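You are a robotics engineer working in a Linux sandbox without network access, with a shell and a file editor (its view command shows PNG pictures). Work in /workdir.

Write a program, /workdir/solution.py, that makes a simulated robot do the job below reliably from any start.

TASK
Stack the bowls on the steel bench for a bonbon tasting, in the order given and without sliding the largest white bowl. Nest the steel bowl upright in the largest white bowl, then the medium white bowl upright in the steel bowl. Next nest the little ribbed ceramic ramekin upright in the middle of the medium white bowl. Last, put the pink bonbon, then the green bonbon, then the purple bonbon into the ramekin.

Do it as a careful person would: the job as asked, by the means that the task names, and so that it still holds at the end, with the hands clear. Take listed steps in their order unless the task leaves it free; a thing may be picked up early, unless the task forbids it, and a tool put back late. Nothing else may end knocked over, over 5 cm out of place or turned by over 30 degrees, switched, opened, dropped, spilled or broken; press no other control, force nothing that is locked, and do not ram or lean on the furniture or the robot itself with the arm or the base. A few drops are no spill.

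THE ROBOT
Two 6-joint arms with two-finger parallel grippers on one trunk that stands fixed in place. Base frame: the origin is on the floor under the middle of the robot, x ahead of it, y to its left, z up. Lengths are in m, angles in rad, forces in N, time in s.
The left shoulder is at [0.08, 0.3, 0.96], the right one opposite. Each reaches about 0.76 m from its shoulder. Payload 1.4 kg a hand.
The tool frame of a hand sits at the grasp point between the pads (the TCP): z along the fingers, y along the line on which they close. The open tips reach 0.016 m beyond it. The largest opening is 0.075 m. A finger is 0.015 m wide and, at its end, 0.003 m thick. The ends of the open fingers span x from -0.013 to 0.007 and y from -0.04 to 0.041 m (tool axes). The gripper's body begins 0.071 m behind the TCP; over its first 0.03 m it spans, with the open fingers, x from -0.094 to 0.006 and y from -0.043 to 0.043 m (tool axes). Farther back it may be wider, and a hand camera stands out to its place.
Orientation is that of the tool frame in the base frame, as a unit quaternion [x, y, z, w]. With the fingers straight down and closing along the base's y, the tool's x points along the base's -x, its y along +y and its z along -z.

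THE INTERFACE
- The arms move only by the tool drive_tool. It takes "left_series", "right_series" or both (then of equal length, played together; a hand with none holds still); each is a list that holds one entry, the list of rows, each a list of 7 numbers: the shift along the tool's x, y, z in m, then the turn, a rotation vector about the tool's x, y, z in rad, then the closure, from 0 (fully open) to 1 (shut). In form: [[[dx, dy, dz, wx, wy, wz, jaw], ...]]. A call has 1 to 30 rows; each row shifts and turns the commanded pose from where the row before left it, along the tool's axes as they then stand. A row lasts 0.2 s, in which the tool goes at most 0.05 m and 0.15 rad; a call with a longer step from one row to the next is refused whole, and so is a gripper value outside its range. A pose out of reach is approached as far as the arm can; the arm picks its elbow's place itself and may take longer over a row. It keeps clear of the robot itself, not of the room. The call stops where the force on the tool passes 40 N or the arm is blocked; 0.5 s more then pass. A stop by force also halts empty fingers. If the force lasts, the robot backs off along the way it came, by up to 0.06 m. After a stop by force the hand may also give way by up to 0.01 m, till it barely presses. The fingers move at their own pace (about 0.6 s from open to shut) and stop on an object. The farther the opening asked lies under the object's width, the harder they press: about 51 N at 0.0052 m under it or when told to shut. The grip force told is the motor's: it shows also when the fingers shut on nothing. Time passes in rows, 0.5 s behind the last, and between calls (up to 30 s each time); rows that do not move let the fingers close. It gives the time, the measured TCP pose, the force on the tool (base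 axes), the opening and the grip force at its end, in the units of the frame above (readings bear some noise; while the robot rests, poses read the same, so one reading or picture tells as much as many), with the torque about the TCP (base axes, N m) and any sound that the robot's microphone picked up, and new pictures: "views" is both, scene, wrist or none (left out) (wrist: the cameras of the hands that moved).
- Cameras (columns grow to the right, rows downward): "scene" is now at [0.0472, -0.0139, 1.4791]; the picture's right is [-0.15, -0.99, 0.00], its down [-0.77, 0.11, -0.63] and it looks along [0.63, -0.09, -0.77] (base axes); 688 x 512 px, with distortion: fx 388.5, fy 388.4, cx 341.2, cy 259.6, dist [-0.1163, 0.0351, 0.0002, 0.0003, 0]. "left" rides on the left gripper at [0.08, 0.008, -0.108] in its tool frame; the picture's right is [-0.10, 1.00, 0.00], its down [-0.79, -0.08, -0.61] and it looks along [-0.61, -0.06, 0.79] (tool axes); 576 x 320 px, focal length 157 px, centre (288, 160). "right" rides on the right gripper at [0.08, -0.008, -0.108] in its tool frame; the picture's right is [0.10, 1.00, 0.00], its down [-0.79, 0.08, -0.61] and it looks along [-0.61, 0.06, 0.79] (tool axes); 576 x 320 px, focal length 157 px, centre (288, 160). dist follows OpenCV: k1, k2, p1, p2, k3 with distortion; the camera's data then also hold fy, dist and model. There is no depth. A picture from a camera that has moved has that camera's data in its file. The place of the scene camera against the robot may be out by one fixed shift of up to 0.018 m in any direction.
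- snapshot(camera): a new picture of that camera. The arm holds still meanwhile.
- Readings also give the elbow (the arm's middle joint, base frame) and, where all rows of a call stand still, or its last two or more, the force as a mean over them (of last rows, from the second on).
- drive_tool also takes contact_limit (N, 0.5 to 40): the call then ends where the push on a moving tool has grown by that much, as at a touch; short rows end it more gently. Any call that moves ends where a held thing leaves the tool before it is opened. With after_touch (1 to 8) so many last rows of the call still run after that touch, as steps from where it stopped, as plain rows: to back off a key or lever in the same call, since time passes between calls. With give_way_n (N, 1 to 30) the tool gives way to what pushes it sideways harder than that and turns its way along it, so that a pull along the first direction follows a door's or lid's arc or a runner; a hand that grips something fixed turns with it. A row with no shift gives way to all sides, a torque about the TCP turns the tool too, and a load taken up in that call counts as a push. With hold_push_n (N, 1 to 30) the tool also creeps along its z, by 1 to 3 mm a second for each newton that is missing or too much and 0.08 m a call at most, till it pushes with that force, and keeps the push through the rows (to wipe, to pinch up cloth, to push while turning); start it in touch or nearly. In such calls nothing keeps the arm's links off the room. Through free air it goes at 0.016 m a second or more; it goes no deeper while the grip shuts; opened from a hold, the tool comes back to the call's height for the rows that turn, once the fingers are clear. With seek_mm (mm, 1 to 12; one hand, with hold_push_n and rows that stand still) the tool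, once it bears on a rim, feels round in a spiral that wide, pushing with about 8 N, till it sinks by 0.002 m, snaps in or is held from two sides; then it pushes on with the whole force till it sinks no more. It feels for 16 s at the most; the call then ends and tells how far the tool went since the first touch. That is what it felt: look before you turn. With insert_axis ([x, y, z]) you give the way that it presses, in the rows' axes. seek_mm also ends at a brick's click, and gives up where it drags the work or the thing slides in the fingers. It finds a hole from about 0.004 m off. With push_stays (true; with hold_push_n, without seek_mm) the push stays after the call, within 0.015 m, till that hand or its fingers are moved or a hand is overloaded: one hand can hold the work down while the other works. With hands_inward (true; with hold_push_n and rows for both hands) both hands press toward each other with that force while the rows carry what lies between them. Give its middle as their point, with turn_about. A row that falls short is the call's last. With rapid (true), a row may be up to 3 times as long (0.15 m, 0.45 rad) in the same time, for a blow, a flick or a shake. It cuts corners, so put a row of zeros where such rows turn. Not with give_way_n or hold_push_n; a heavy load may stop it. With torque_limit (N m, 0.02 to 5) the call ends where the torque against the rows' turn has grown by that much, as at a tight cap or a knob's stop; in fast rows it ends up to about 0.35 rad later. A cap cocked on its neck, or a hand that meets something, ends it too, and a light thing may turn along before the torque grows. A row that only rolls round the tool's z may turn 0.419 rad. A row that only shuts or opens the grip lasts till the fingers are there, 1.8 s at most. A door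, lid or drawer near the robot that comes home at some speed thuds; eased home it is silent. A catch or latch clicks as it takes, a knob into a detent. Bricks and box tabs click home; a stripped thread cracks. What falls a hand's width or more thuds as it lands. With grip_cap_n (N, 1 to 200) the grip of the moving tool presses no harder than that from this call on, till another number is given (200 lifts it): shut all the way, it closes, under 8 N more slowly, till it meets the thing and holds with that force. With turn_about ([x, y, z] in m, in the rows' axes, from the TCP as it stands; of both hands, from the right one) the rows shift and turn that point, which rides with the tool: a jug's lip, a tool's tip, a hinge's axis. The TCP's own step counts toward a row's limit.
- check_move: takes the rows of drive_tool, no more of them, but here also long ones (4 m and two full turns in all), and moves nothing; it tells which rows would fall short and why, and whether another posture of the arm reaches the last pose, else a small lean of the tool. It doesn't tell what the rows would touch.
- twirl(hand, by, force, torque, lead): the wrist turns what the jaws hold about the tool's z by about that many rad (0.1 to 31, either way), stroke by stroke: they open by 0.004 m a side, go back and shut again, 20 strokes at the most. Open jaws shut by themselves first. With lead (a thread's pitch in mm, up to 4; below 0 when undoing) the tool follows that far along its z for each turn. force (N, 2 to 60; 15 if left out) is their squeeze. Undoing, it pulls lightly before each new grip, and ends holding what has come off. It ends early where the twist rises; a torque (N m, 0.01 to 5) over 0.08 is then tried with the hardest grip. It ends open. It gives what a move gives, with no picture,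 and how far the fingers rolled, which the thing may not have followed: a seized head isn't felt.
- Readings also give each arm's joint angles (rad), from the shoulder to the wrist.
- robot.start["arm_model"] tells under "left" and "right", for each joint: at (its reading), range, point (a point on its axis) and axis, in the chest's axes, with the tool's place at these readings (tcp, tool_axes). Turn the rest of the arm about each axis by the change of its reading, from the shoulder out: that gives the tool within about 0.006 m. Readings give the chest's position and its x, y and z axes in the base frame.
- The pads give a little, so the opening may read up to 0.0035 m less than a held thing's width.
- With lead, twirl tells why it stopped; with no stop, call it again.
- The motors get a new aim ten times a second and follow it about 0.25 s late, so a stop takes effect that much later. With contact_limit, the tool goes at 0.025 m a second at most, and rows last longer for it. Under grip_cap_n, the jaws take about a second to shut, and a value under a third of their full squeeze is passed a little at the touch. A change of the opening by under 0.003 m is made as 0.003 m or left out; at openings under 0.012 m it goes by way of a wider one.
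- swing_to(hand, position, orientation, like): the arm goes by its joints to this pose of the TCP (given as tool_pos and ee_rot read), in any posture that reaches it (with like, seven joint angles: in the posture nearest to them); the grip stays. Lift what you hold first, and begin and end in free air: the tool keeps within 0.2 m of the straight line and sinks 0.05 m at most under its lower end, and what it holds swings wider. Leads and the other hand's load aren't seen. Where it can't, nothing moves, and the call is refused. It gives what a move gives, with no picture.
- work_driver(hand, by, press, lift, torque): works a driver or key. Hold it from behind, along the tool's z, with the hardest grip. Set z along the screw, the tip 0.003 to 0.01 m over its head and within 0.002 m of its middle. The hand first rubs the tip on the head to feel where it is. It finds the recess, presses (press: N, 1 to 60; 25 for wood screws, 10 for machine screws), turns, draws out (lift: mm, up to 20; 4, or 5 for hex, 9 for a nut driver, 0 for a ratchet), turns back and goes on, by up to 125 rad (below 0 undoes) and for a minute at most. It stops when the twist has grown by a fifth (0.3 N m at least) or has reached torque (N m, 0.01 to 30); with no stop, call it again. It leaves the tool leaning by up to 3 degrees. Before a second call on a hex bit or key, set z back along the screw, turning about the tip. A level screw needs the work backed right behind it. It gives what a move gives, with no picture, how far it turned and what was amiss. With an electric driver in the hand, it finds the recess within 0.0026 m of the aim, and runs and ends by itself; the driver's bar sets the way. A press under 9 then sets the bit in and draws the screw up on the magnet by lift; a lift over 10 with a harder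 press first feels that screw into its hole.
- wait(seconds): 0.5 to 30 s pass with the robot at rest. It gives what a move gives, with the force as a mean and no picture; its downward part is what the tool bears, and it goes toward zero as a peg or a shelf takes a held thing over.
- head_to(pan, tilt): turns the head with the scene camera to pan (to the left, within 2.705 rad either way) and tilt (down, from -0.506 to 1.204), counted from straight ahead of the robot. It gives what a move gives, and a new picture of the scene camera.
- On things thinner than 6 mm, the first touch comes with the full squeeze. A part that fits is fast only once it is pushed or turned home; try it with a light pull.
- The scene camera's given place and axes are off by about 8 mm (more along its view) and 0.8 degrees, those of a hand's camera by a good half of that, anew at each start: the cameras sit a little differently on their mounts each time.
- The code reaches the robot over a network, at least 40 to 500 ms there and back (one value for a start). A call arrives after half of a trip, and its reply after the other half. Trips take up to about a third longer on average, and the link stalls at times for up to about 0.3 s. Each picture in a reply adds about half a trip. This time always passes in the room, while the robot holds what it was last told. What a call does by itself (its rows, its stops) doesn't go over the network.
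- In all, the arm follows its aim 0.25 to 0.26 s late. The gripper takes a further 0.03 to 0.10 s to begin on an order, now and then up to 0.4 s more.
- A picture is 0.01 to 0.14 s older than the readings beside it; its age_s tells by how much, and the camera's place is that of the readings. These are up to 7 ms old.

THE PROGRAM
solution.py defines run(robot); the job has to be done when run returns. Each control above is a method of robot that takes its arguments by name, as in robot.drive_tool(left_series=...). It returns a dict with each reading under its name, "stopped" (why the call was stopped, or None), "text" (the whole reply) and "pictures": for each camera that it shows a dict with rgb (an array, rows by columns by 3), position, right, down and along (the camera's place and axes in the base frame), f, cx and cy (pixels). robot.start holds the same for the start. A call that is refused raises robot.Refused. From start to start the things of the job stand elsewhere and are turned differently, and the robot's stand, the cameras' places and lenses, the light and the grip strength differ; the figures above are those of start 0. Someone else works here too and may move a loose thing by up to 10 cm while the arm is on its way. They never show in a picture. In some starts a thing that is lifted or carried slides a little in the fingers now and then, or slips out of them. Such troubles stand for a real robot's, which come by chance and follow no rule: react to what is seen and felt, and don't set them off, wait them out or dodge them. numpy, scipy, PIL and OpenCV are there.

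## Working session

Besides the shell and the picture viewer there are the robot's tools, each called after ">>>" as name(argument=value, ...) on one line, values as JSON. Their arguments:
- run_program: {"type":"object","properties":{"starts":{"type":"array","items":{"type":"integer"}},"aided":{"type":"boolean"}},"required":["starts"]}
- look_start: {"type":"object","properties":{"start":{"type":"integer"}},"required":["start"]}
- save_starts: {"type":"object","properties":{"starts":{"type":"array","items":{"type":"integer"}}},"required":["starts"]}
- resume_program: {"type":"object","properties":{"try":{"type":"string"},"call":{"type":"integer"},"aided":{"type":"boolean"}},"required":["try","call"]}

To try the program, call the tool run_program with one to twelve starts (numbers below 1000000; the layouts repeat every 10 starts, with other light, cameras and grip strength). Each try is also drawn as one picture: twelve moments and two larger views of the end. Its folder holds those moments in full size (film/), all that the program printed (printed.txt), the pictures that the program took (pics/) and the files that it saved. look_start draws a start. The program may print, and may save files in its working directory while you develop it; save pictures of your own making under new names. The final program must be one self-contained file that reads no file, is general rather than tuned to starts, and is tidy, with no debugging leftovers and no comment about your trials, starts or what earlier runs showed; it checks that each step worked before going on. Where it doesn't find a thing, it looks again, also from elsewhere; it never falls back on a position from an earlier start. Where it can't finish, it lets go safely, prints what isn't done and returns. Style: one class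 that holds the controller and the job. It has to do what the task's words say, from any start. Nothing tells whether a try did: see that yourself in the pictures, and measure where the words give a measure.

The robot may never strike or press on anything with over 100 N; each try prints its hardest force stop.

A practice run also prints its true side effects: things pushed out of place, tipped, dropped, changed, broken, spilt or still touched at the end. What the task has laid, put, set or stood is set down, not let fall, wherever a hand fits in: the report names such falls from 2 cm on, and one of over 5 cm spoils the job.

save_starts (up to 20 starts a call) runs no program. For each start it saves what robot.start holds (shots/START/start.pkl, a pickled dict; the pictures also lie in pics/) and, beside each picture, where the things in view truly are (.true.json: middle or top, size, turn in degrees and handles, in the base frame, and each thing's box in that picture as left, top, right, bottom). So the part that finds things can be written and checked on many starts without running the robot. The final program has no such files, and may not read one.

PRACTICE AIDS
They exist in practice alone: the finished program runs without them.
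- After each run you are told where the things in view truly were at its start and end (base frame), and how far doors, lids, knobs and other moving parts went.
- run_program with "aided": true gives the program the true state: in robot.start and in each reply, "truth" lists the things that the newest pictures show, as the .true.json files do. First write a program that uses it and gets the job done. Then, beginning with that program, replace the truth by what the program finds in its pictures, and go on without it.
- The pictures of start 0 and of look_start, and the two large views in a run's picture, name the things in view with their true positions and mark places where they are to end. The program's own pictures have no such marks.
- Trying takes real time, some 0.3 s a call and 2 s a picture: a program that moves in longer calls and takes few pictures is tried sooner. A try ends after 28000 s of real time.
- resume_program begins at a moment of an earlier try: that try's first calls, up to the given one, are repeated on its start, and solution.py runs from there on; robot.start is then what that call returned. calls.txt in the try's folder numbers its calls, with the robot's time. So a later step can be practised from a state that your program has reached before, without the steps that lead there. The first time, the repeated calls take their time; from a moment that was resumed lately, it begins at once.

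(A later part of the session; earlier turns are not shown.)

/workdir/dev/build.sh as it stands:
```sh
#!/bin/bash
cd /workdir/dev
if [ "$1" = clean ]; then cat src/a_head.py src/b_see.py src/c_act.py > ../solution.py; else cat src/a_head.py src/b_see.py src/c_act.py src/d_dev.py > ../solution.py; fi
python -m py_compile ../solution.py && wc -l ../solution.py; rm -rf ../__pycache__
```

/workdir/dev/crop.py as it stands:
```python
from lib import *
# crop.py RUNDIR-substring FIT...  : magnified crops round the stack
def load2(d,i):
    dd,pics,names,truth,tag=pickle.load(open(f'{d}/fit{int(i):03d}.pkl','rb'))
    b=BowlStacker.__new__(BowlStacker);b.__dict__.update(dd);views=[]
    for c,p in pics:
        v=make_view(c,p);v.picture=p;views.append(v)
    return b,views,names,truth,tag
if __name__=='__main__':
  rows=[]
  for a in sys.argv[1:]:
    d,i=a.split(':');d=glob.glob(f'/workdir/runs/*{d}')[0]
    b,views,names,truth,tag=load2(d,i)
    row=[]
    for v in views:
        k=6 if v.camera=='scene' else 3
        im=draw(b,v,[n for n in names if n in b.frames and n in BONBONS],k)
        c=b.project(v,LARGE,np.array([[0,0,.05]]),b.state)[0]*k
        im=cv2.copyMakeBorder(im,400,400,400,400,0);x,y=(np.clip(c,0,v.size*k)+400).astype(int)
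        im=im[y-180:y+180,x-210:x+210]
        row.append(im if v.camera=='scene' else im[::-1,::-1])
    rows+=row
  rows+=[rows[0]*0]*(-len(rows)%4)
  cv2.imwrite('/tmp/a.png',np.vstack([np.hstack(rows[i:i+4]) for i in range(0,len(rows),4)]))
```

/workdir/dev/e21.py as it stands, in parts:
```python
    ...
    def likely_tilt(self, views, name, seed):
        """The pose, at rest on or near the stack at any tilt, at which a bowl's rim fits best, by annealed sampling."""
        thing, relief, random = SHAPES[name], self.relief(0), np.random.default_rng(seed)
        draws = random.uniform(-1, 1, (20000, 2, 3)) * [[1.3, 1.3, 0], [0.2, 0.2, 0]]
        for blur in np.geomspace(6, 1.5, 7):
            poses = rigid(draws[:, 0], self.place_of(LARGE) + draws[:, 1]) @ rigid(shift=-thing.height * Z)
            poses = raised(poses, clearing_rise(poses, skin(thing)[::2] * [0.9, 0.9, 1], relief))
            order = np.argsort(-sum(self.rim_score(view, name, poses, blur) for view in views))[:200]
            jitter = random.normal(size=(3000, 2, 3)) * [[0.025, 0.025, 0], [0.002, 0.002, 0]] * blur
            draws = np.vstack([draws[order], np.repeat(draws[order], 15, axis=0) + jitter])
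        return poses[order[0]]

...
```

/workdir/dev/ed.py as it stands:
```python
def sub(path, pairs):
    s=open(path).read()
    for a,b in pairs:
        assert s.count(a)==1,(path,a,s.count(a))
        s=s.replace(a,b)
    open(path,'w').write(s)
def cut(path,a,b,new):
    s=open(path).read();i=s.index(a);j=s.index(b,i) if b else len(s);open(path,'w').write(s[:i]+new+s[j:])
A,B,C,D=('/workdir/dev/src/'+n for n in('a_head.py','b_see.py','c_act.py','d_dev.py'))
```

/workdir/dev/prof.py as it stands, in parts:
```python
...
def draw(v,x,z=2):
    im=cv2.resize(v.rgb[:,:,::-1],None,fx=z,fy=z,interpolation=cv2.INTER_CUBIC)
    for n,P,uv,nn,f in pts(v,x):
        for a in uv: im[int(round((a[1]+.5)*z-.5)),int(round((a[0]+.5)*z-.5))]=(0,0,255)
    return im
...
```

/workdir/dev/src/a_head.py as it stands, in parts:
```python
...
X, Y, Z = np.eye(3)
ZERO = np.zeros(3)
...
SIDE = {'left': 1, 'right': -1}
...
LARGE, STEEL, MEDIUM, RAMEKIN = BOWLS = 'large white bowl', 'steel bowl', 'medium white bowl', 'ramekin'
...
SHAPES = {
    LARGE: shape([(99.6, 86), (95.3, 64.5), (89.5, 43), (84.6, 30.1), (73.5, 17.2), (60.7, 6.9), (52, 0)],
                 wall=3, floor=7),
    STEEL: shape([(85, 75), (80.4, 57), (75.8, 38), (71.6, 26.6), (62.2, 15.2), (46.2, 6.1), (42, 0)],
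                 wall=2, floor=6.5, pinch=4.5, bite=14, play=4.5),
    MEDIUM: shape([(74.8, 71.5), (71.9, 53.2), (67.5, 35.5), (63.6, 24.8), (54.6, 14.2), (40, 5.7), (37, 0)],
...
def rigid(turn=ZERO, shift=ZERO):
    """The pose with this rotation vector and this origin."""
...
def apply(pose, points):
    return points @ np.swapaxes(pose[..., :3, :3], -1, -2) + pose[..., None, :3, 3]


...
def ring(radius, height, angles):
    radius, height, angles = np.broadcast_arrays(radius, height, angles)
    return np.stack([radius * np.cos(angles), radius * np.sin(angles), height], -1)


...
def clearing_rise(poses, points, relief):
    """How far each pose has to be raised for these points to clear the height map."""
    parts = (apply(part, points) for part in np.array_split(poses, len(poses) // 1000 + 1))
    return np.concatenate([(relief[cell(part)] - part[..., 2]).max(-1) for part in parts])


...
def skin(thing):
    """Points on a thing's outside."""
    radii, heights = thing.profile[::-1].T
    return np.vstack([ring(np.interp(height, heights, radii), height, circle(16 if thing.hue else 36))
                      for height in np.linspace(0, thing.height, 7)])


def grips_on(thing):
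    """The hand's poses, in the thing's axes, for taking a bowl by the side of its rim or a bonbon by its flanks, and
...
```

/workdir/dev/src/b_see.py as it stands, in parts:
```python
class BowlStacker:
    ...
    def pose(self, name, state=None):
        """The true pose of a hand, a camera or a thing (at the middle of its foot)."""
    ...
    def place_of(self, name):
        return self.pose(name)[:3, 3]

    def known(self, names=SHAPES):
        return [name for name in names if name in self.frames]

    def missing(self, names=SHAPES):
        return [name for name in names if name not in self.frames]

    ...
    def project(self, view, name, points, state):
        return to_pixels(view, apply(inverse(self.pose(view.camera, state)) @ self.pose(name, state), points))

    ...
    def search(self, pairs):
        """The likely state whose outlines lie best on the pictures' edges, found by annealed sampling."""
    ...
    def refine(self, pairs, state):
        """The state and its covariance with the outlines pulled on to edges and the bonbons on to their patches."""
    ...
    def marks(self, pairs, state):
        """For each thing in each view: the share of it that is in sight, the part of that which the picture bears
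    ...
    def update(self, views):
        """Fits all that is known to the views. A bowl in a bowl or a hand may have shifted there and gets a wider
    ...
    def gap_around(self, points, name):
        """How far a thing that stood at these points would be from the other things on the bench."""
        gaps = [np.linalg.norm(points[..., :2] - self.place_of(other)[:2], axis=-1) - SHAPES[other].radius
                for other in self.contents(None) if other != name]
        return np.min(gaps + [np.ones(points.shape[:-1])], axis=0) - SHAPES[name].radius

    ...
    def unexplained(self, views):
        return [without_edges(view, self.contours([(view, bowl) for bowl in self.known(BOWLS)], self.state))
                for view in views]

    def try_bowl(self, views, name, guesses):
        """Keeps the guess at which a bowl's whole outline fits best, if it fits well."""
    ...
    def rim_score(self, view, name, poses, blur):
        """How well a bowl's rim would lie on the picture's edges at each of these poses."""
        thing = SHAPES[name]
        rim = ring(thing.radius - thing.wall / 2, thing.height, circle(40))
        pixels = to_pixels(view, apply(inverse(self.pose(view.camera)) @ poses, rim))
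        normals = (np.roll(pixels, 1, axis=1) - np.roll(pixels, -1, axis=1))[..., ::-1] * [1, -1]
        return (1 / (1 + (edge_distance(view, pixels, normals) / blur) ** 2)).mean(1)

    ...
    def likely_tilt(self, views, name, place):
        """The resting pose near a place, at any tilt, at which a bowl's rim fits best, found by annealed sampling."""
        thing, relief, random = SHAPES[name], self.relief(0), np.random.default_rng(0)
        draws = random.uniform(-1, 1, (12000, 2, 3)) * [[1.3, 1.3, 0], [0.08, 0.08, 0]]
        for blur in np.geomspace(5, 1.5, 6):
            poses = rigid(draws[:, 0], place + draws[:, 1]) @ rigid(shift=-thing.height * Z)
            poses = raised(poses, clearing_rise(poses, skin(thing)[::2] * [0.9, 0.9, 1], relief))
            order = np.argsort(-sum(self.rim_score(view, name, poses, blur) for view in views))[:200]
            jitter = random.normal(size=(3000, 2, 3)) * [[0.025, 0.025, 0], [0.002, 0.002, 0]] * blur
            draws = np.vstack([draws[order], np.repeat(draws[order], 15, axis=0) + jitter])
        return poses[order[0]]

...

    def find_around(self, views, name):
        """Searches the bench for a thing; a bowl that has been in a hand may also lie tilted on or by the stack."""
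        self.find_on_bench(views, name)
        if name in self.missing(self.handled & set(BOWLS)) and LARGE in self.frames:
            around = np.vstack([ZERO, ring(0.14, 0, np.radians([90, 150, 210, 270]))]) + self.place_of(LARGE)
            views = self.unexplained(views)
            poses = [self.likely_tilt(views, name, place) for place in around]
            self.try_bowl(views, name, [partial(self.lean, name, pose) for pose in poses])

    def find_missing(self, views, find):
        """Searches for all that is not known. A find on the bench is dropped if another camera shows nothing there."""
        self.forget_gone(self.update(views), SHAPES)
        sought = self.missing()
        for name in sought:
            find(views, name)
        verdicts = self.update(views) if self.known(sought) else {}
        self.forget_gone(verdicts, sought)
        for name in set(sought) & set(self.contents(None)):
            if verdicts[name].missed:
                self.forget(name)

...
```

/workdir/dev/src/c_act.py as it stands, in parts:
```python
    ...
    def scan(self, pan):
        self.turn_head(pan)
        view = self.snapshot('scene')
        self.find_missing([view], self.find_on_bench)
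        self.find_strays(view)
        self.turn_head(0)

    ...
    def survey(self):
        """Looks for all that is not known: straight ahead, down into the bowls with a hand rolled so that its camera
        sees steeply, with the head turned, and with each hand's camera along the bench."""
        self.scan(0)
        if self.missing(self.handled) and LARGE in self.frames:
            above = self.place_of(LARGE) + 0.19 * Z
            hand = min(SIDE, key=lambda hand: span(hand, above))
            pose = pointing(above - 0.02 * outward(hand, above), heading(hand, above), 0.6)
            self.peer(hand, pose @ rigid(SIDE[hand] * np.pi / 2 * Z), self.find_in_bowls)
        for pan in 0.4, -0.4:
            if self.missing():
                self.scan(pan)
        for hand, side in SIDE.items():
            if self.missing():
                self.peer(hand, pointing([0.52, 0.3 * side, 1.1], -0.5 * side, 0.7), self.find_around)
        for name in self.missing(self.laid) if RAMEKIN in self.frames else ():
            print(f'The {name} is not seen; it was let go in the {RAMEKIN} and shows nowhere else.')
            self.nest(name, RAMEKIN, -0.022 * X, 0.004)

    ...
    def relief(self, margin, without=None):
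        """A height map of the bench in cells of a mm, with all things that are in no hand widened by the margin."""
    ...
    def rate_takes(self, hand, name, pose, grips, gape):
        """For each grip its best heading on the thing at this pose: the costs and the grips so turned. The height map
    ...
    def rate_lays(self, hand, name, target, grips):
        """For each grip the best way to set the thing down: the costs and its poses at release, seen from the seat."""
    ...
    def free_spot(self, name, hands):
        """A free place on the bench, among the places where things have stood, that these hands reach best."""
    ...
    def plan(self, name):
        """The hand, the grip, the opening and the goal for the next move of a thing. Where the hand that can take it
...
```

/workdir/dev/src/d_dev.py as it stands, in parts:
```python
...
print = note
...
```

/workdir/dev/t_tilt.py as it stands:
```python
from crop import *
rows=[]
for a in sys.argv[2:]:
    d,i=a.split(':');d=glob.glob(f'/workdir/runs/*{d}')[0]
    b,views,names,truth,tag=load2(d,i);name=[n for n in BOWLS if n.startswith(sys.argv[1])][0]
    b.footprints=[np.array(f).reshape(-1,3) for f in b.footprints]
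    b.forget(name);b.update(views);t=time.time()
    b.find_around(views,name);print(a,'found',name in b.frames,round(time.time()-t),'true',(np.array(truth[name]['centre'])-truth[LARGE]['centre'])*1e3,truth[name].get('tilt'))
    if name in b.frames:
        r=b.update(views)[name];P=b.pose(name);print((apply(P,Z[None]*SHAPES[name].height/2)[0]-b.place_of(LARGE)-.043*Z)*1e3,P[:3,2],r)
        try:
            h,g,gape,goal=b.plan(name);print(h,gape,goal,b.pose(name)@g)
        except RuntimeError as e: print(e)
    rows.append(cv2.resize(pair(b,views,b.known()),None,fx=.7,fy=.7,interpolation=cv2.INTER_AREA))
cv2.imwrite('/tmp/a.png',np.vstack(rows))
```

>>> run_program(starts=[30,31,32,33,34,35,36,37,38,39], aided=true)

```text
start 30: the program ran to its end; ended at 152 s after 96 calls; force stops 0; side effects: none; picture: runs/039_start30/film.png
truly, at the start (base frame, m): mixing bowl middle [0.594, -0.348, 0.938], turned 139.0 degrees; mixing bowl middle [0.581, -0.038, 0.943], turned -171.0 degrees; weighing bowl middle [0.64, 0.16, 0.935], turned 0.0 degrees; ramekin middle [0.61, 0.351, 0.923], turned 132.0 degrees; heart bonbon middle [0.544, -0.197, 0.907], turned -180.0 degrees; pointed bonbon middle [0.531, 0.236, 0.912], turned -146.0 degrees; domed bonbon middle [0.517, 0.135, 0.909], turned -129.0 degrees; round bonbon middle [0.6, 0.48, 0.91], turned 0.0 degrees; domed bonbon middle [0.829, 0.385, 0.913], turned -100.0 degrees; open gift box middle [0.84, 0.23, 0.916], turned -90.0 degrees
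truly, at the end (base frame, m): mixing bowl middle [0.583, -0.03, 0.945], turned -144.0 degrees; mixing bowl middle [0.579, -0.03, 0.943], turned -173.0 degrees; weighing bowl middle [0.64, 0.16, 0.935], turned 0.0 degrees; ramekin middle [0.61, 0.351, 0.923], turned 132.0 degrees; heart bonbon middle [0.544, -0.197, 0.907], turned -180.0 degrees; pointed bonbon middle [0.531, 0.236, 0.912], turned -146.0 degrees; domed bonbon middle [0.517, 0.135, 0.909], turned -129.0 degrees; round bonbon middle [0.6, 0.48, 0.91], turned 0.0 degrees

start 31: the program ran to its end; ended at 77 s after 45 calls; force stops 0; side effects: none; picture: runs/039_start31/film.png
truly, at the start (base frame, m): mixing bowl middle [0.711, -0.399, 0.938], turned -163.0 degrees; mixing bowl middle [0.69, -0.06, 0.943], turned 0.0 degrees; weighing bowl middle [0.746, 0.182, 0.935], turned 87.0 degrees; ramekin middle [0.657, 0.369, 0.923], turned -126.0 degrees; heart bonbon middle [0.59, -0.182, 0.907], turned 0.0 degrees; pointed bonbon middle [0.566, 0.141, 0.912], turned -48.0 degrees; domed bonbon middle [0.627, 0.132, 0.909], turned 29.0 degrees; round bonbon middle [0.65, 0.48, 0.91], turned 0.0 degrees
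truly, at the end (base frame, m): mixing bowl middle [0.693, -0.058, 0.945], turned -137.0 degrees; mixing bowl middle [0.689, -0.06, 0.943], turned 1.0 degrees; weighing bowl middle [0.746, 0.182, 0.935], turned 87.0 degrees; ramekin middle [0.657, 0.369, 0.923], turned -126.0 degrees; heart bonbon middle [0.59, -0.182, 0.907], turned 0.0 degrees; pointed bonbon middle [0.566, 0.141, 0.912], turned -48.0 degrees; domed bonbon middle [0.627, 0.132, 0.909], turned 29.0 degrees; round bonbon middle [0.65, 0.48, 0.91], turned 0.0 degrees

start 32: the program ran to its end; ended at 169 s after 117 calls; force stops 0; side effects: none; picture: runs/039_start32/film.png
truly, at the start (base frame, m): mixing bowl middle [0.687, -0.357, 0.938], turned 92.0 degrees; mixing bowl middle [0.64, -0.06, 0.943], turned 0.0 degrees; weighing bowl middle [0.685, 0.137, 0.935], turned -83.0 degrees; ramekin middle [0.565, 0.283, 0.923], turned 87.0 degrees; pointed bonbon middle [0.516, 0.179, 0.912], turned 179.0 degrees; domed bonbon middle [0.527, 0.072, 0.909], turned 162.0 degrees; round bonbon middle [0.6, 0.48, 0.91], turned 0.0 degrees; domed bonbon middle [0.829, 0.385, 0.913], turned -100.0 degrees; open gift box middle [0.84, 0.23, 0.916], turned -90.0 degrees
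truly, at the end (base frame, m): mixing bowl middle [0.641, -0.062, 0.945], turned 120.0 degrees; mixing bowl middle [0.638, -0.062, 0.943], turned -1.0 degrees; weighing bowl middle [0.644, -0.062, 0.949], turned -108.0 degrees; ramekin middle [0.565, 0.283, 0.923], turned 87.0 degrees; heart bonbon middle [0.515, -0.287, 0.907], turned -93.0 degrees; pointed bonbon middle [0.516, 0.179, 0.912], turned 179.0 degrees; domed bonbon middle [0.527, 0.072, 0.909], turned 162.0 degrees; round bonbon middle [0.6, 0.48, 0.91], turned 0.0 degrees

start 33: the program ran to its end; ended at 347 s after 206 calls; force stops 0; side effects: none; picture: runs/039_start33/film.png
truly, at the start (base frame, m): mixing bowl middle [0.675, -0.392, 0.938], turned 83.0 degrees; mixing bowl middle [0.584, -0.062, 0.943], turned 102.0 degrees; weighing bowl middle [0.64, 0.16, 0.935], turned 0.0 degrees; ramekin middle [0.587, 0.397, 0.923], turned -20.0 degrees; heart bonbon middle [0.601, -0.262, 0.907], turned 163.0 degrees; pointed bonbon middle [0.599, 0.286, 0.912], turned 10.0 degrees; domed bonbon middle [0.518, 0.139, 0.909], turned 81.0 degrees; round bonbon middle [0.6, 0.48, 0.91], turned 0.0 degrees; domed bonbon middle [0.829, 0.385, 0.913], turned -100.0 degrees
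truly, at the end (base frame, m): mixing bowl middle [0.587, -0.064, 0.945], turned 123.0 degrees; mixing bowl middle [0.583, -0.062, 0.943], turned 102.0 degrees; weighing bowl middle [0.587, -0.059, 0.949], turned -17.0 degrees; ramekin middle [0.587, -0.059, 0.944], turned -59.0 degrees; heart bonbon middle [0.598, -0.109, 0.954], turned -165.0 degrees; pointed bonbon middle [0.599, 0.286, 0.912], turned 10.0 degrees; domed bonbon middle [0.518, 0.139, 0.909], turned 81.0 degrees; round bonbon middle [0.6, 0.48, 0.91], turned 0.0 degrees

start 34: the program ran to its end; ended at 244 s after 158 calls; force stops 0; side effects: none; picture: runs/039_start34/film.png
truly, at the start (base frame, m): mixing bowl middle [0.625, -0.5, 0.938], turned 163.0 degrees; mixing bowl middle [0.64, -0.16, 0.943], turned 0.0 degrees; weighing bowl middle [0.668, 0.123, 0.935], turned 118.0 degrees; ramekin middle [0.7, 0.347, 0.923], turned -85.0 degrees; heart bonbon middle [0.521, -0.322, 0.907], turned 30.0 degrees; pointed bonbon middle [0.526, 0.072, 0.912], turned 126.0 degrees; domed bonbon middle [0.616, -0.02, 0.909], turned 172.0 degrees; domed bonbon middle [0.829, 0.285, 0.913], turned -100.0 degrees; domed bonbon middle [0.828, 0.347, 0.913], turned -105.0 degrees; domed bonbon middle [0.826, 0.411, 0.913], turned -92.0 degrees
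truly, at the end (base frame, m): mixing bowl middle [0.637, -0.162, 0.945], turned -170.0 degrees; mixing bowl middle [0.639, -0.159, 0.943], turned -1.0 degrees; weighing bowl middle [0.637, -0.167, 0.949], turned 138.0 degrees; ramekin middle [0.7, 0.347, 0.923], turned -85.0 degrees; heart bonbon middle [0.521, -0.322, 0.907], turned 30.0 degrees; pointed bonbon middle [0.526, 0.072, 0.912], turned 126.0 degrees; domed bonbon middle [0.616, -0.02, 0.909], turned 172.0 degrees; round bonbon middle [0.6, 0.38, 0.91], turned 0.0 degrees

start 35: the program ran to its end; ended at 217 s after 148 calls; force stops 0; side effects: none; picture: runs/039_start35/film.png
truly, at the start (base frame, m): mixing bowl middle [0.582, -0.401, 0.938], turned -88.0 degrees; mixing bowl middle [0.64, -0.11, 0.943], turned 0.0 degrees; weighing bowl middle [0.67, 0.11, 0.935], turned -167.0 degrees; ramekin middle [0.678, 0.277, 0.923], turned 56.0 degrees; heart bonbon middle [0.531, -0.272, 0.907], turned 165.0 degrees; domed bonbon middle [0.533, 0.119, 0.909], turned -101.0 degrees; round bonbon middle [0.6, 0.43, 0.91], turned 0.0 degrees; domed bonbon middle [0.829, 0.335, 0.913], turned -100.0 degrees; domed bonbon middle [0.828, 0.397, 0.913], turned -105.0 degrees
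truly, at the end (base frame, m): mixing bowl middle [0.64, -0.103, 0.945], turned -59.0 degrees; mixing bowl middle [0.638, -0.109, 0.943], turned -1.0 degrees; weighing bowl middle [0.641, -0.108, 0.949], turned -151.0 degrees; ramekin middle [0.678, 0.277, 0.923], turned 56.0 degrees; heart bonbon middle [0.531, -0.272, 0.907], turned 165.0 degrees; pointed bonbon middle [0.545, 0.321, 0.912], turned 10.0 degrees; domed bonbon middle [0.533, 0.119, 0.909], turned -101.0 degrees; round bonbon middle [0.6, 0.43, 0.91], turned 0.0 degrees

start 36: the program ran to its end; ended at 297 s after 201 calls; force stops 0; side effects: none; picture: runs/039_start36/film.png
truly, at the start (base frame, m): mixing bowl middle [0.677, -0.273, 0.938], turned -109.0 degrees; mixing bowl middle [0.64, -0.01, 0.943], turned 0.0 degrees; weighing bowl middle [0.67, 0.207, 0.935], turned 66.0 degrees; ramekin middle [0.61, 0.399, 0.923], turned 179.0 degrees; heart bonbon middle [0.633, -0.135, 0.907], turned 0.0 degrees; pointed bonbon middle [0.513, 0.17, 0.912], turned 179.0 degrees; domed bonbon middle [0.525, 0.124, 0.909], turned -177.0 degrees; round bonbon middle [0.6, 0.53, 0.91], turned 0.0 degrees; open gift box middle [0.84, 0.28, 0.916], turned -90.0 degrees
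truly, at the end (base frame, m): mixing bowl middle [0.641, -0.01, 0.945], turned -80.0 degrees; mixing bowl middle [0.638, -0.01, 0.943], turned -1.0 degrees; weighing bowl middle [0.643, -0.007, 0.949], turned 41.0 degrees; ramekin middle [0.643, -0.007, 0.944], turned 141.0 degrees; heart bonbon middle [0.633, -0.135, 0.907], turned 0.0 degrees; pointed bonbon middle [0.513, 0.17, 0.912], turned 179.0 degrees; domed bonbon middle [0.525, 0.124, 0.909], turned -177.0 degrees; round bonbon middle [0.6, 0.53, 0.91], turned 0.0 degrees

start 37: the program ran to its end; ended at 229 s after 133 calls; force stops 0; side effects: none; picture: runs/039_start37/film.png
truly, at the start (base frame, m): mixing bowl middle [0.707, -0.208, 0.938], turned -89.0 degrees; mixing bowl middle [0.69, -0.01, 0.943], turned 0.0 degrees; weighing bowl middle [0.722, 0.205, 0.935], turned -177.0 degrees; ramekin middle [0.74, 0.437, 0.923], turned -65.0 degrees; heart bonbon middle [0.575, -0.195, 0.907], turned 100.0 degrees; pointed bonbon middle [0.588, 0.367, 0.912], turned 32.0 degrees; domed bonbon middle [0.565, 0.123, 0.909], turned -16.0 degrees; round bonbon middle [0.65, 0.53, 0.91], turned 0.0 degrees
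truly, at the end (base frame, m): mixing bowl middle [0.692, -0.015, 0.945], turned -73.0 degrees; mixing bowl middle [0.687, -0.014, 0.943], turned -2.0 degrees; weighing bowl middle [0.691, -0.011, 0.949], turned 173.0 degrees; ramekin middle [0.76, 0.1, 0.923], turned -72.0 degrees; heart bonbon middle [0.575, -0.195, 0.907], turned 100.0 degrees; pointed bonbon middle [0.588, 0.367, 0.912], turned 32.0 degrees; domed bonbon middle [0.565, 0.123, 0.909], turned -16.0 degrees; round bonbon middle [0.65, 0.53, 0.91], turned 0.0 degrees

start 38: the program ran to its end; ended at 359 s after 218 calls; force stops 0; side effects: ramekin tipped; picture: runs/039_start38/film.png
truly, at the start (base frame, m): mixing bowl middle [0.722, -0.327, 0.938], turned -11.0 degrees; mixing bowl middle [0.647, -0.088, 0.943], turned 173.0 degrees; weighing bowl middle [0.713, 0.152, 0.935], turned -87.0 degrees; ramekin middle [0.682, 0.343, 0.923], turned 148.0 degrees; heart bonbon middle [0.562, -0.251, 0.907], turned -98.0 degrees; domed bonbon middle [0.598, 0.166, 0.909], turned -124.0 degrees; round bonbon middle [0.65, 0.48, 0.91], turned 0.0 degrees
truly, at the end (base frame, m): mixing bowl middle [0.646, -0.089, 0.945], turned 9.0 degrees; mixing bowl middle [0.646, -0.088, 0.943], turned 172.0 degrees; weighing bowl middle [0.645, -0.085, 0.949], turned -111.0 degrees; ramekin middle [0.658, -0.084, 0.964], turned 170.0 degrees; heart bonbon middle [0.562, -0.251, 0.907], turned -98.0 degrees; pointed bonbon middle [0.568, 0.348, 0.912], turned -4.0 degrees; domed bonbon middle [0.598, 0.166, 0.909], turned -124.0 degrees; round bonbon middle [0.65, 0.48, 0.91], turned 0.0 degrees

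start 39: the program ran to its end; ended at 357 s after 255 calls; force stops 0; side effects: none; picture: runs/039_start39/film.png
truly, at the start (base frame, m): mixing bowl middle [0.648, -0.429, 0.938], turned -72.0 degrees; mixing bowl middle [0.64, -0.11, 0.943], turned 0.0 degrees; weighing bowl middle [0.64, 0.11, 0.935], turned 0.0 degrees; ramekin middle [0.567, 0.324, 0.923], turned 75.0 degrees; heart bonbon middle [0.524, -0.238, 0.907], turned 177.0 degrees; pointed bonbon middle [0.634, 0.218, 0.912], turned -79.0 degrees; domed bonbon middle [0.517, 0.081, 0.909], turned -146.0 degrees; round bonbon middle [0.6, 0.43, 0.91], turned 0.0 degrees; domed bonbon middle [0.829, 0.335, 0.913], turned -100.0 degrees; domed bonbon middle [0.828, 0.397, 0.913], turned -105.0 degrees
truly, at the end (base frame, m): mixing bowl middle [0.643, -0.109, 0.945], turned -40.0 degrees; mixing bowl middle [0.64, -0.11, 0.943], turned 0.0 degrees; weighing bowl middle [0.641, -0.113, 0.949], turned -12.0 degrees; ramekin middle [0.641, -0.114, 0.944], turned 17.0 degrees; heart bonbon middle [0.597, -0.144, 0.97], turned 82.0 degrees; pointed bonbon middle [0.634, 0.218, 0.912], turned -79.0 degrees; domed bonbon middle [0.517, 0.081, 0.909], turned -146.0 degrees; round bonbon middle [0.6, 0.43, 0.91], turned 0.0 degrees
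```

```bash
cd /workdir/dev; python summ.py 39; grep -h "CASE\|DROP\|LANDED" /workdir/runs/039_start*/dev.txt; grep -h "FINGERS" /workdir/runs/039_start*/dev.txt | cut -c13-; grep -h " touch " /workdir/runs/039_start*/dev.txt
```

```text
S30: | f3 ste.r46 o2.7 LAR+0+8@f7 {dropped} h2t0 PEERin_bowls PEERaroundl | f14 ste.r57 o4.0 h2t0 {real 602 cpu 24 robot 152}
S31: | f3 ste.r61 o2.7 {dropped} h1t0 PEERin_bowls {real 259 cpu 13 robot 77}
S32: | f3 ste.r53 o4.6 h2t0 LAR-2-1@f10 | f12 med.l60 o4.4 !!69 SLIP h4t0 | f18 med.l64 o2.6 h2t0 {real 610 cpu 26 robot 169}
S33: | f3 ste.r57 o4.9 h4t0 | f12 med.l56 o4.9 h2t0 | f20 ram.l52 o5.9 h10t0 | f28 pin.r48 o28.7/1.5 {dropped} h5t0 PEERin_bowls {No grip reaches the pink.} PEERin_bowls {No grip reaches the pink.} PEERin_bowls {No grip reaches the pink.} PEERin_bowls {No grip reaches the pink.} {Not done: the pink is not in the ramekin.} {real 1107 cpu 63 robot 347}
S34: | f3 ste.r53 o2.3 h4t0 | f13 med.l64 o4.9 {dropped} h9t6 PEERin_bowls PEERaroundl | f25 med.r56 o2.9 h3t0 {real 888 cpu 34 robot 244}
S35: | f3 ste.r57 o2.4 h5t0 LAR-3-1@f10 | f12 med.l64 o3.8 {dropped} h5t0 PEERin_bowls PEERaroundl | f24 med.r64 o4.6 LAR+1+2@f27 h4t0 {real 807 cpu 35 robot 216}
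S36: | f3 ste.r57 o4.9 h2t0 | f12 med.l60 o4.2 h1t0 | f21 ram.l52 o6.1 {dropped} h7t0 PEERin_bowls PEERaroundl PEERaroundr | f33 ram.l56 o5.5 h8t0 {real 1040 cpu 44 robot 297}
S37: | f3 ste.r57 o2.5 h3t0 | f12 med.l64 o2.6 h2t0 | f21 ram.l60 o6.8 LAR-3-4@f25 {dropped} h16t3 {No grip reaches the ramekin.} {No grip reaches the ramekin.} {No grip reaches the ramekin.} {No grip reaches the ramekin.} {Not done: the ramekin is not in the medium white bowl.} {real 783 cpu 31 robot 221}
S38: | f3 ste.r57 o4.4 h3t0 | f12 med.l64 o4.4 h7t0 | f20 ram.l60 {The ramekin is not seen where it was expected.} | f26 ram.l60 o6.7 {dropped} h13t0 PEERin_bowls PEERaroundl PEERaroundr {Not found: ramekin.} PEERin_bowls PEERaroundl PEERaroundr {Not found: ramekin.} PEERin_bowls PEERaroundl PEERaroundr {Not found: ramekin.} {Not done: the ramekin is not in the medium white bowl.} {real 1224 cpu 59 robot 359}
S39: | f3 ste.r53 o4.8 h0t0 | f11 med.r64 o3.7 h4t0 | f20 ram.l56 o6.3 >bench h0t0 | f28 ram.r48 o6.3 h3t0 | f36 pin.r48 o27.0/2.0 {dropped} h7t0 PEERin_bowls {No grip reaches the pink.} PEERin_bowls {No grip reaches the pink.} PEERin_bowls {No grip reaches the pink.} PEERin_bowls {No grip reaches the pink.} {Not done: the pink is not in the ramekin.} {real 1193 cpu 61 robot 357}
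[ 25    33s] CASE ('steel bowl', 0.11)
[ 26    37s] DROP from [   7.3 -112.2  101.9]
[ 31    42s] LANDED [  25.0 -159.0   14.0] 34
[ 27    34s] CASE ('steel bowl', 0.06)
[ 28    39s] DROP from [  8.3 -61.8 103.2]
[ 33    44s] LANDED [4.0 2.0 2.0] 0
[ 27    37s] CASE ('medium white bowl', 0.115)
[ 28    38s] CASE ('pink bonbon', 0.058)
[168   239s] DROP from [ 12.4 -38.6  80.3]
[173   243s] LANDED [ 15.0 -47.0  11.0] 94
[ 32    41s] CASE ('medium white bowl', 0.085)
[ 87   125s] DROP from [  6.1  73.6 102.4]
[ 92   129s] LANDED [ 5.0 65.0 76.0] 16
[ 26    33s] CASE ('medium white bowl', 0.045)
[ 75    98s] DROP from [ 5.6 46.6 99.9]
[ 80   103s] LANDED [ 7.0 23.0 25.0] 45
[ 30    40s] CASE ('ramekin', 0.085)
[118   157s] DROP from [ -3.3  87.5 101.1]
[123   162s] LANDED [ 0.0 80.0 66.0] 3
[ 28    46s] CASE ('ramekin', 0.115)
[119   199s] DROP from [ 15.3 112.8 105.4]
[124   204s] LANDED [ 73.0 114.0 -20.0] 0
[ 27    34s] CASE ('ramekin', 0.045)
[133   173s] DROP from [ -2.7  44.6 101.1]
[138   177s] LANDED [12.0  4.0 21.0] 86
[ 28    34s] CASE ('pink bonbon', 0.085)
[217   260s] DROP from [-48.4 -47.6  96.6]
[222   264s] LANDED [-43.0 -34.0  27.0] 141
   FINGERS right True [np.float64(0.91)] [ 0.3  4.5  5.5  1.8 -2.4  6.7]
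   FINGERS right True [np.float64(0.93)] [ 1.2  0.2 -0.3 -0.5 -2.2 -0.8]
   FINGERS right True [np.float64(0.97)] [-0.5 -0.6 -0.2 -2.6  3.7  9.4]
   FINGERS left True [np.float64(0.92)] [-0.4 -0.7 -0.9 -1.1  1.8  1.8]
   FINGERS right True [np.float64(0.92)] [-0.8 -1.6 -1.3 -3.3  0.4 -8.1]
   FINGERS left True [np.float64(0.81)] [ 0.1  2.2  1.7  2.5  1.2 -4.8]
   FINGERS right True [np.float64(0.93)] [ 0.1  0.7 -0.8 -0.2 -0.9 -1.5]
   FINGERS left True [np.float64(0.92)] [-1.7  0.1 -1.1  1.3  2.9 10.4]
   FINGERS right True [np.float64(0.95)] [ 0.5  1.2 -0.2  1.8 -0.3  1.9]
   FINGERS left True [np.float64(0.93)] [-0.9 -0.5 -2.2  2.0 -2.0  4.6]
   FINGERS right True [np.float64(0.92)] [-0.2 -1.9 -0.3 -5.6 -0.3 15.1]
   FINGERS left True [np.float64(0.84)] [-1.2 -0.9  2.9 -4.7  3.8 -7.7]
   FINGERS right True [np.float64(0.9)] [ 1.0  0.6 -2.1  2.5  3.2 -2.0]
   FINGERS left True [np.float64(0.94)] [ 0.2  1.1  1.1  1.0  3.9 -2.3]
   FINGERS right True [np.float64(0.91)] [-1.4 -0.1  0.3 -2.1  2.4 -0.4]
   FINGERS left True [np.float64(0.93)] [-1.7  0.9  2.8  0.0  0.2  5.9]
   FINGERS right True [np.float64(0.93)] [-0.8 -1.5 -1.1 -3.4  0.5  7.0]
   FINGERS left True [np.float64(0.93)] [-2.4 -3.1 -0.9 -6.7  4.0  7.6]
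[145   213s]     touch -0.8 -> -0.1
[185   230s]     touch 0.1 -> 0.0
[192   236s]     touch 0.3 -> 0.1
```

```bash
cd /workdir/dev; for s in 33 37 38 39; do ls /workdir/runs/039_start$s/fit*.pkl | tail -1; grep -n "PEER" -A2 /workdir/runs/039_start$s/dev.txt | grep fit | head -3 | cut -c1-200; done; tail -12 /workdir/runs/039_start37/dev.txt | cut -c1-220
```

```text
/workdir/runs/039_start33/fit044.pkl
139-[183   268s]   fit34 lar 94/100 ste 76/93 med 80/91 ram 74/90 gre 100/0x pur 100/-
147-[190   291s]   fit37 lar 93/97 ste 78/92 med 82/94 ram 77/92 gre 100/100 pur 100/-
155-[197   314s]   fit40 lar 92/100 ste 74/93 med 81/91 ram 73/88 gre 100/- pur 100/100
/workdir/runs/039_start37/fit033.pkl
/workdir/runs/039_start38/fit048.pkl
121-[148   201s]   fit32 lar 90/80 ste 58/88 med 82/72 pin 100/- gre 100/- pur 100/-
127-[163   226s]   fit35 lar 93/74 ste 66/47 med 92/54 pin 100/100 gre 100/- pur 100/100
131-[167   239s]   fit36 lar 89/96 ste 82/78 med 86/57 pin 100/100 gre 100/100 pur 100/100
/workdir/runs/039_start39/fit053.pkl
175-[232   285s]   fit43 lar 92/80 ste 88/89 med 85/79 ram 61/86 gre 100/100 pur 100/-
183-[239   306s]   fit46 lar 94/83 ste 84/90 med 85/78 ram 64/80 gre 100/100 pur 100/-
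191-[246   327s]   fit49 lar 95/84 ste 88/87 med 87/78 ram 59/82 gre 100/100 pur 100/-
[131   221s]   fit29 lar 98 ste 80 med 87 ram 86 pin 100 gre 100 pur 100 | ram err [-0.2  0.3 -0.2] tilt 0/0 rel [ 73.0 114.0 -20.0] lar [687.0 -14.0]
No grip reaches the ramekin.
[131   221s] GO ON
[132   221s]   fit30 lar 98 ste 84 med 85 pin 100 gre 100 pur 100
[132   221s]   fit31 lar 98 ste 84 med 84 ram 86 pin 100 gre 100 pur 100 | ram err [-0.2  0.3 -0.2] tilt 0/0 rel [ 73.0 114.0 -20.0] lar [687.0 -14.0]
No grip reaches the ramekin.
[132   221s] GO ON
[133   221s]   fit32 lar 98 ste 83 med 85 pin 100 gre 100 pur 100
[133   221s]   fit33 lar 98 ste 83 med 85 ram 82 pin 100 gre 100 pur 100 | ram err [-0.2  0.4 -0.2] tilt 0/0 rel [ 73.0 114.0 -20.0] lar [687.0 -14.0]
No grip reaches the ramekin.
Not done: the ramekin is not in the medium white bowl.
real 783 cpu 31 robot 221
```

```bash
cd /workdir/dev; cat > zz.py <<'EOF'
from crop import *
# zz.py RUN:FIT ... : unmarked crops round the stack
rows=[]
for a in sys.argv[1:]:
    d,i=a.split(':');d=glob.glob(f'/workdir/runs/*{d}')[0]
    b,views,names,truth,tag=load2(d,i.rstrip('m'))
    if 'm' in i: b.update(views)
    for v in views:
        k=4 if v.camera=='scene' else 2
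        im=draw(b,v,b.known() if 'm' in i else [],k)
        c=b.project(v,LARGE,np.array([[0,0,.05]]),b.state)[0]*k
        im=cv2.copyMakeBorder(im,400,400,400,400,0);x,y=(np.clip(c,0,v.size*k)+400).astype(int)
        im=im[y-200:y+200,x-220:x+220]
        rows.append(im if v.camera=='scene' else im[::-1,::-1])
rows+=[rows[0]*0]*(-len(rows)%4)
cv2.imwrite('/tmp/a.png',np.vstack([np.hstack(rows[i:i+4]) for i in range(0,len(rows),4)]))
EOF
python zz.py 039_start33:34 039_start39:43 039_start38:32 039_start38:35
cat > t1.py <<'EOF'
from crop import *
b,views,names,truth,tag=load2('/workdir/runs/039_start37',33); b.update(views); name=RAMEKIN
g,lean=grips_on(SHAPES[name]); spot=b.free_spot(name,SIDE); print(spot,b.gap_around(spot,name))
for h in SIDE:
    print(h,'take',b.rate_takes(h,name,b.pose(name),g,.032)[0],'\n   ',b.rate_takes(h,name,b.pose(name),g,.018)[0]);print('  direct',b.rate_lays(h,name,MEDIUM,g)[0]);print('  spot',b.rate_lays(h,name,spot,g)[0]);print('  onw',b.rate_takes(h,name,rigid(shift=spot),g,.032)[0])
EOF
python t1.py
```

```text
[0.65 0.17 0.9 ] 0.0430002289820898
left take [inf inf inf inf inf inf inf inf inf inf inf inf inf inf inf inf inf inf inf inf] 
    [inf inf inf inf inf inf inf inf inf inf inf inf inf inf inf inf inf inf inf inf]
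  direct [  inf   inf   inf   inf   inf   inf 13.87 13.16 11.9  11.47 10.83 10.22  9.77  9.29  8.66  8.37  7.28  7.19  6.11  6.15]
  spot [3.88 3.92 2.85 2.79 1.88 1.9  1.06 1.16 0.56 0.83 0.38 0.68 0.28 0.55 0.22 0.44 0.19 0.34 0.7  0.94]
  onw [ inf  inf  inf  inf  inf  inf 1.06 1.16 0.56 0.83 0.38 0.67 0.27 0.55 0.23 0.44 0.19 0.34  inf  inf]
right take [inf inf inf inf inf inf inf inf inf inf inf inf inf inf inf inf inf inf inf inf] 
    [inf inf inf inf inf inf inf inf inf inf inf inf inf inf inf inf inf inf inf inf]
  direct [  inf   inf   inf 13.32 11.41 11.31 10.76 10.08  8.26  7.68  7.5   6.58  6.29  5.12  4.99  4.08  3.9   2.97  4.58  3.36]
  spot [  inf   inf   inf   inf   inf   inf   inf   inf   inf   inf 28.01 18.95 45.21 38.69   inf   inf 45.95 37.04   inf   inf]
  onw [inf inf inf inf inf inf inf inf inf inf inf inf inf inf inf inf inf inf inf inf]
```

View /tmp/a.png

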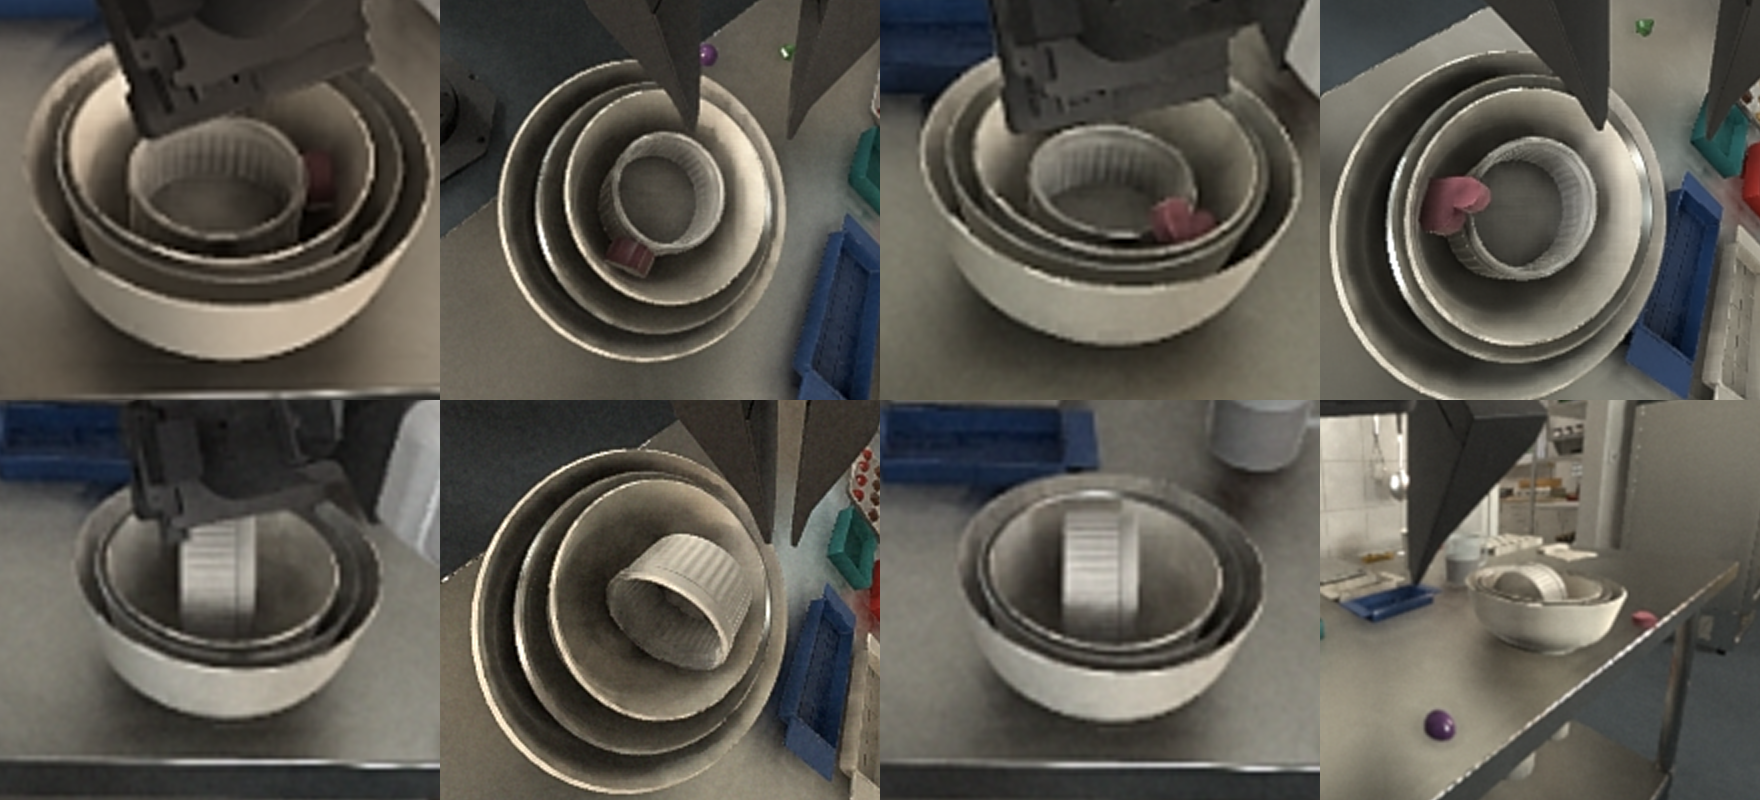

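```bash
cd /workdir/dev; cat > e23.py <<'EOF'
from ed import *
cut(B,"    def find_around","    def find_missing",'''    def find_tilted(self, views, name):
        """Searches on and by the stack for a bowl that has fallen and lies tilted."""
        around = np.vstack([ZERO, ring(0.14, 0, np.radians([90, 150, 210, 270]))]) + self.place_of(LARGE)
        views = self.unexplained(views)
        poses = [self.likely_tilt(views, name, place) for place in around]
        self.try_bowl(views, name, [partial(self.lean, name, pose) for pose in poses])

''')
sub(B,[("""            find(views, name)
""","""            find(views, name)
            if len(views) > 1 and name in self.missing(self.handled & set(BOWLS)) and LARGE in self.frames:
                self.find_tilted(views, name)
"""),("[[1.3, 1.3, 0], [0.08, 0.08, 0]]","[[1.6, 1.6, 0], [0.08, 0.08, 0]]"),("(12000, 2, 3)","(20000, 2, 3)")])
sub(C,[("self.find_around)","self.find_on_bench)")])
EOF
python e23.py; ./build.sh; sed -i 's/b.find_around(/b.find_tilted(/' t_tilt.py; python t_tilt.py ram 039_start38:32 039_start38:35 039_start38:36; cp /tmp/a.png /tmp/b.png; for s in 30 34 35 36; do grep "PEER" -A2 /workdir/runs/039_start$s/dev.txt | grep -o "fit[0-9]*" | tr '\n' ' '; echo; done
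```

```text
1582 ../solution.py
039_start38:32 found False 3 true [12.  4. 21.] 86
039_start38:35 found False 3 true [12.  4. 21.] 86
039_start38:36 found False 3 true [12.  4. 21.] 86
fit9 fit12 
fit20 fit23 
fit19 fit22 
fit27 fit30 fit31 
```

```bash
cd /workdir/dev; python t_tilt.py ste 039_start30:9 039_start30:12 | grep -v "^ \["; python t_tilt.py med 039_start34:20 039_start34:23 039_start35:19 039_start35:22 037_start46:20 037_start46:23| grep -v "^ \["; python t_tilt.py ram 039_start36:27 039_start36:30 039_start36:31| grep -v "^ \["
cat > t1.py <<'EOF'
from crop import *
for k in 32,35,36:
  b,views,names,truth,tag=load2('/workdir/runs/039_start38',k); b.update(views); name=RAMEKIN; V=b.unexplained(views)
  P=b.likely_tilt(V,name,b.place_of(LARGE));print((apply(P,Z[None]*SHAPES[name].height/2)[0]-b.place_of(LARGE)-.043*Z)*1e3,P[:3,2],[round(b.rim_score(v,name,P[None],1.5)[0],2) for v in V])
  P=rigid([np.radians(86),0,0],b.place_of(LARGE)+[.012,.004,.064])@rigid(shift=-.023*Z); print(clearing_rise(P[None],skin(SHAPES[name])[::2]*[.9,.9,1],b.relief(0)),[round(b.rim_score(v,name,P[None],1.5)[0],2) for v in V])
  b.lean(name,P); pairs=[(v,name) for v in V]; x,c=b.refine(pairs,b.search(pairs)); print([(m.view.camera,m.support,m.weight) for m in b.marks(pairs,x)]); b.state=x
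  try:
    h,g,gape,goal=b.plan(name);print(h,gape,goal,b.pose(name)@g)
  except RuntimeError as e: print(e)
EOF
python t1.py
```

```text
039_start30:9 found False 3 true [  25. -159.   14.] 34
039_start30:12 found True 2 true [  25. -159.   14.] 34
[  27.36 -157.39   14.69] [ 0.12 -0.56  0.82] namespace(cameras={'scene', 'left camera'}, missed=False, gone=False, support=np.float64(0.7727272727272727), weight=np.float64(4.792603648379011))
right 0.032 large white bowl [[-0.5  -0.46  0.73  0.58]
039_start34:20 found False 3 true [ 5. 65. 76.] 16
039_start34:23 found True 3 true [ 5. 65. 76.] 16
[ 4.99 64.78 76.17] [-0.03 -0.26  0.96] namespace(cameras={'scene', 'left camera'}, missed=False, gone=False, support=np.float64(0.9066666666666666), weight=np.float64(7.635063629583727))
right 0.032 steel bowl [[-0.22 -0.81  0.54  0.58]
039_start35:19 found False 3 true [ 7. 23. 25.] 45
039_start35:22 found True 3 true [ 7. 23. 25.] 45
[ 6.26 23.3  25.65] [-0.   -0.7   0.71] namespace(cameras={'scene', 'left camera'}, missed=False, gone=False, support=np.float64(0.8918918918918919), weight=np.float64(7.0957333107220215))
right 0.032 steel bowl [[-0.4  -0.52  0.75  0.61]
037_start46:20 found True 3 true [ 16. 149.  11.] 45
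[ 15.7  149.54   9.53] [0.16 0.69 0.71] namespace(cameras={'scene', 'left camera'}, missed=False, gone=False, support=np.float64(0.8387096774193549), weight=np.float64(8.571931260728558))
left 0.032 steel bowl [[-0.58  0.44  0.69  0.62]
037_start46:23 found False 3 true [ 16. 149.  11.] 45
039_start36:27 found False 3 true [ 0. 80. 66.] 3
039_start36:30 found False 3 true [ 0. 80. 66.] 3
039_start36:31 found True 3 true [ 0. 80. 66.] 3
[-1.52 80.21 66.65] [ 0.   -0.06  1.  ] namespace(cameras={'right camera', 'scene'}, missed=False, gone=False, support=np.float64(0.8), weight=np.float64(5.25935785457545))
left 0.032 medium white bowl [[-0.28  0.84  0.47  0.6 ]
[ 8.36  2.7  19.71] [-0.11 -0.98  0.14] [np.float32(0.53), np.float32(0.7)]
[-0.] [np.float32(0.44), np.float32(0.66)]
[('scene', np.float64(0.5454545454545454), np.float64(0.8140806303599617)), ('right camera', np.float64(0.8301886792452831), np.float64(3.8598318469581616))]
right 0.032 medium white bowl [[-0.57  0.4   0.72  0.67]
 [ 0.81  0.12  0.57 -0.1 ]
 [ 0.13  0.91 -0.39  1.01]
 [ 0.    0.    0.    1.  ]]
[ 7.92 94.2  84.99] [ 0.6  -0.02  0.8 ] [np.float32(0.94), np.float32(0.37)]
[-0.] [np.float32(0.47), np.float32(0.23)]
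[('scene', np.float64(0.6190476190476191), np.float64(1.4620598645811491)), ('left camera', np.float64(0.2727272727272727), np.float64(-0.09045340337332912))]
right 0.018 medium white bowl [[-0.52  0.5   0.69  0.68]
 [ 0.82  0.06  0.57 -0.1 ]
 [ 0.24  0.86 -0.44  1.01]
 [ 0.    0.    0.    1.  ]]
[16.32 79.81 81.63] [0.58 0.07 0.81] [np.float32(0.92), np.float32(0.46)]
[-0.] [np.float32(0.47), np.float32(0.3)]
[('scene', np.float64(0.5714285714285714), np.float64(1.2438419743451565)), ('right camera', np.float64(0.4444444444444444), np.float64(0.6128258770283411))]
right 0.032 medium white bowl [[-0.41  0.51  0.76  0.68]
 [ 0.89  0.02  0.46 -0.1 ]
 [ 0.21  0.86 -0.46  1.01]
 [ 0.    0.    0.    1.  ]]
```

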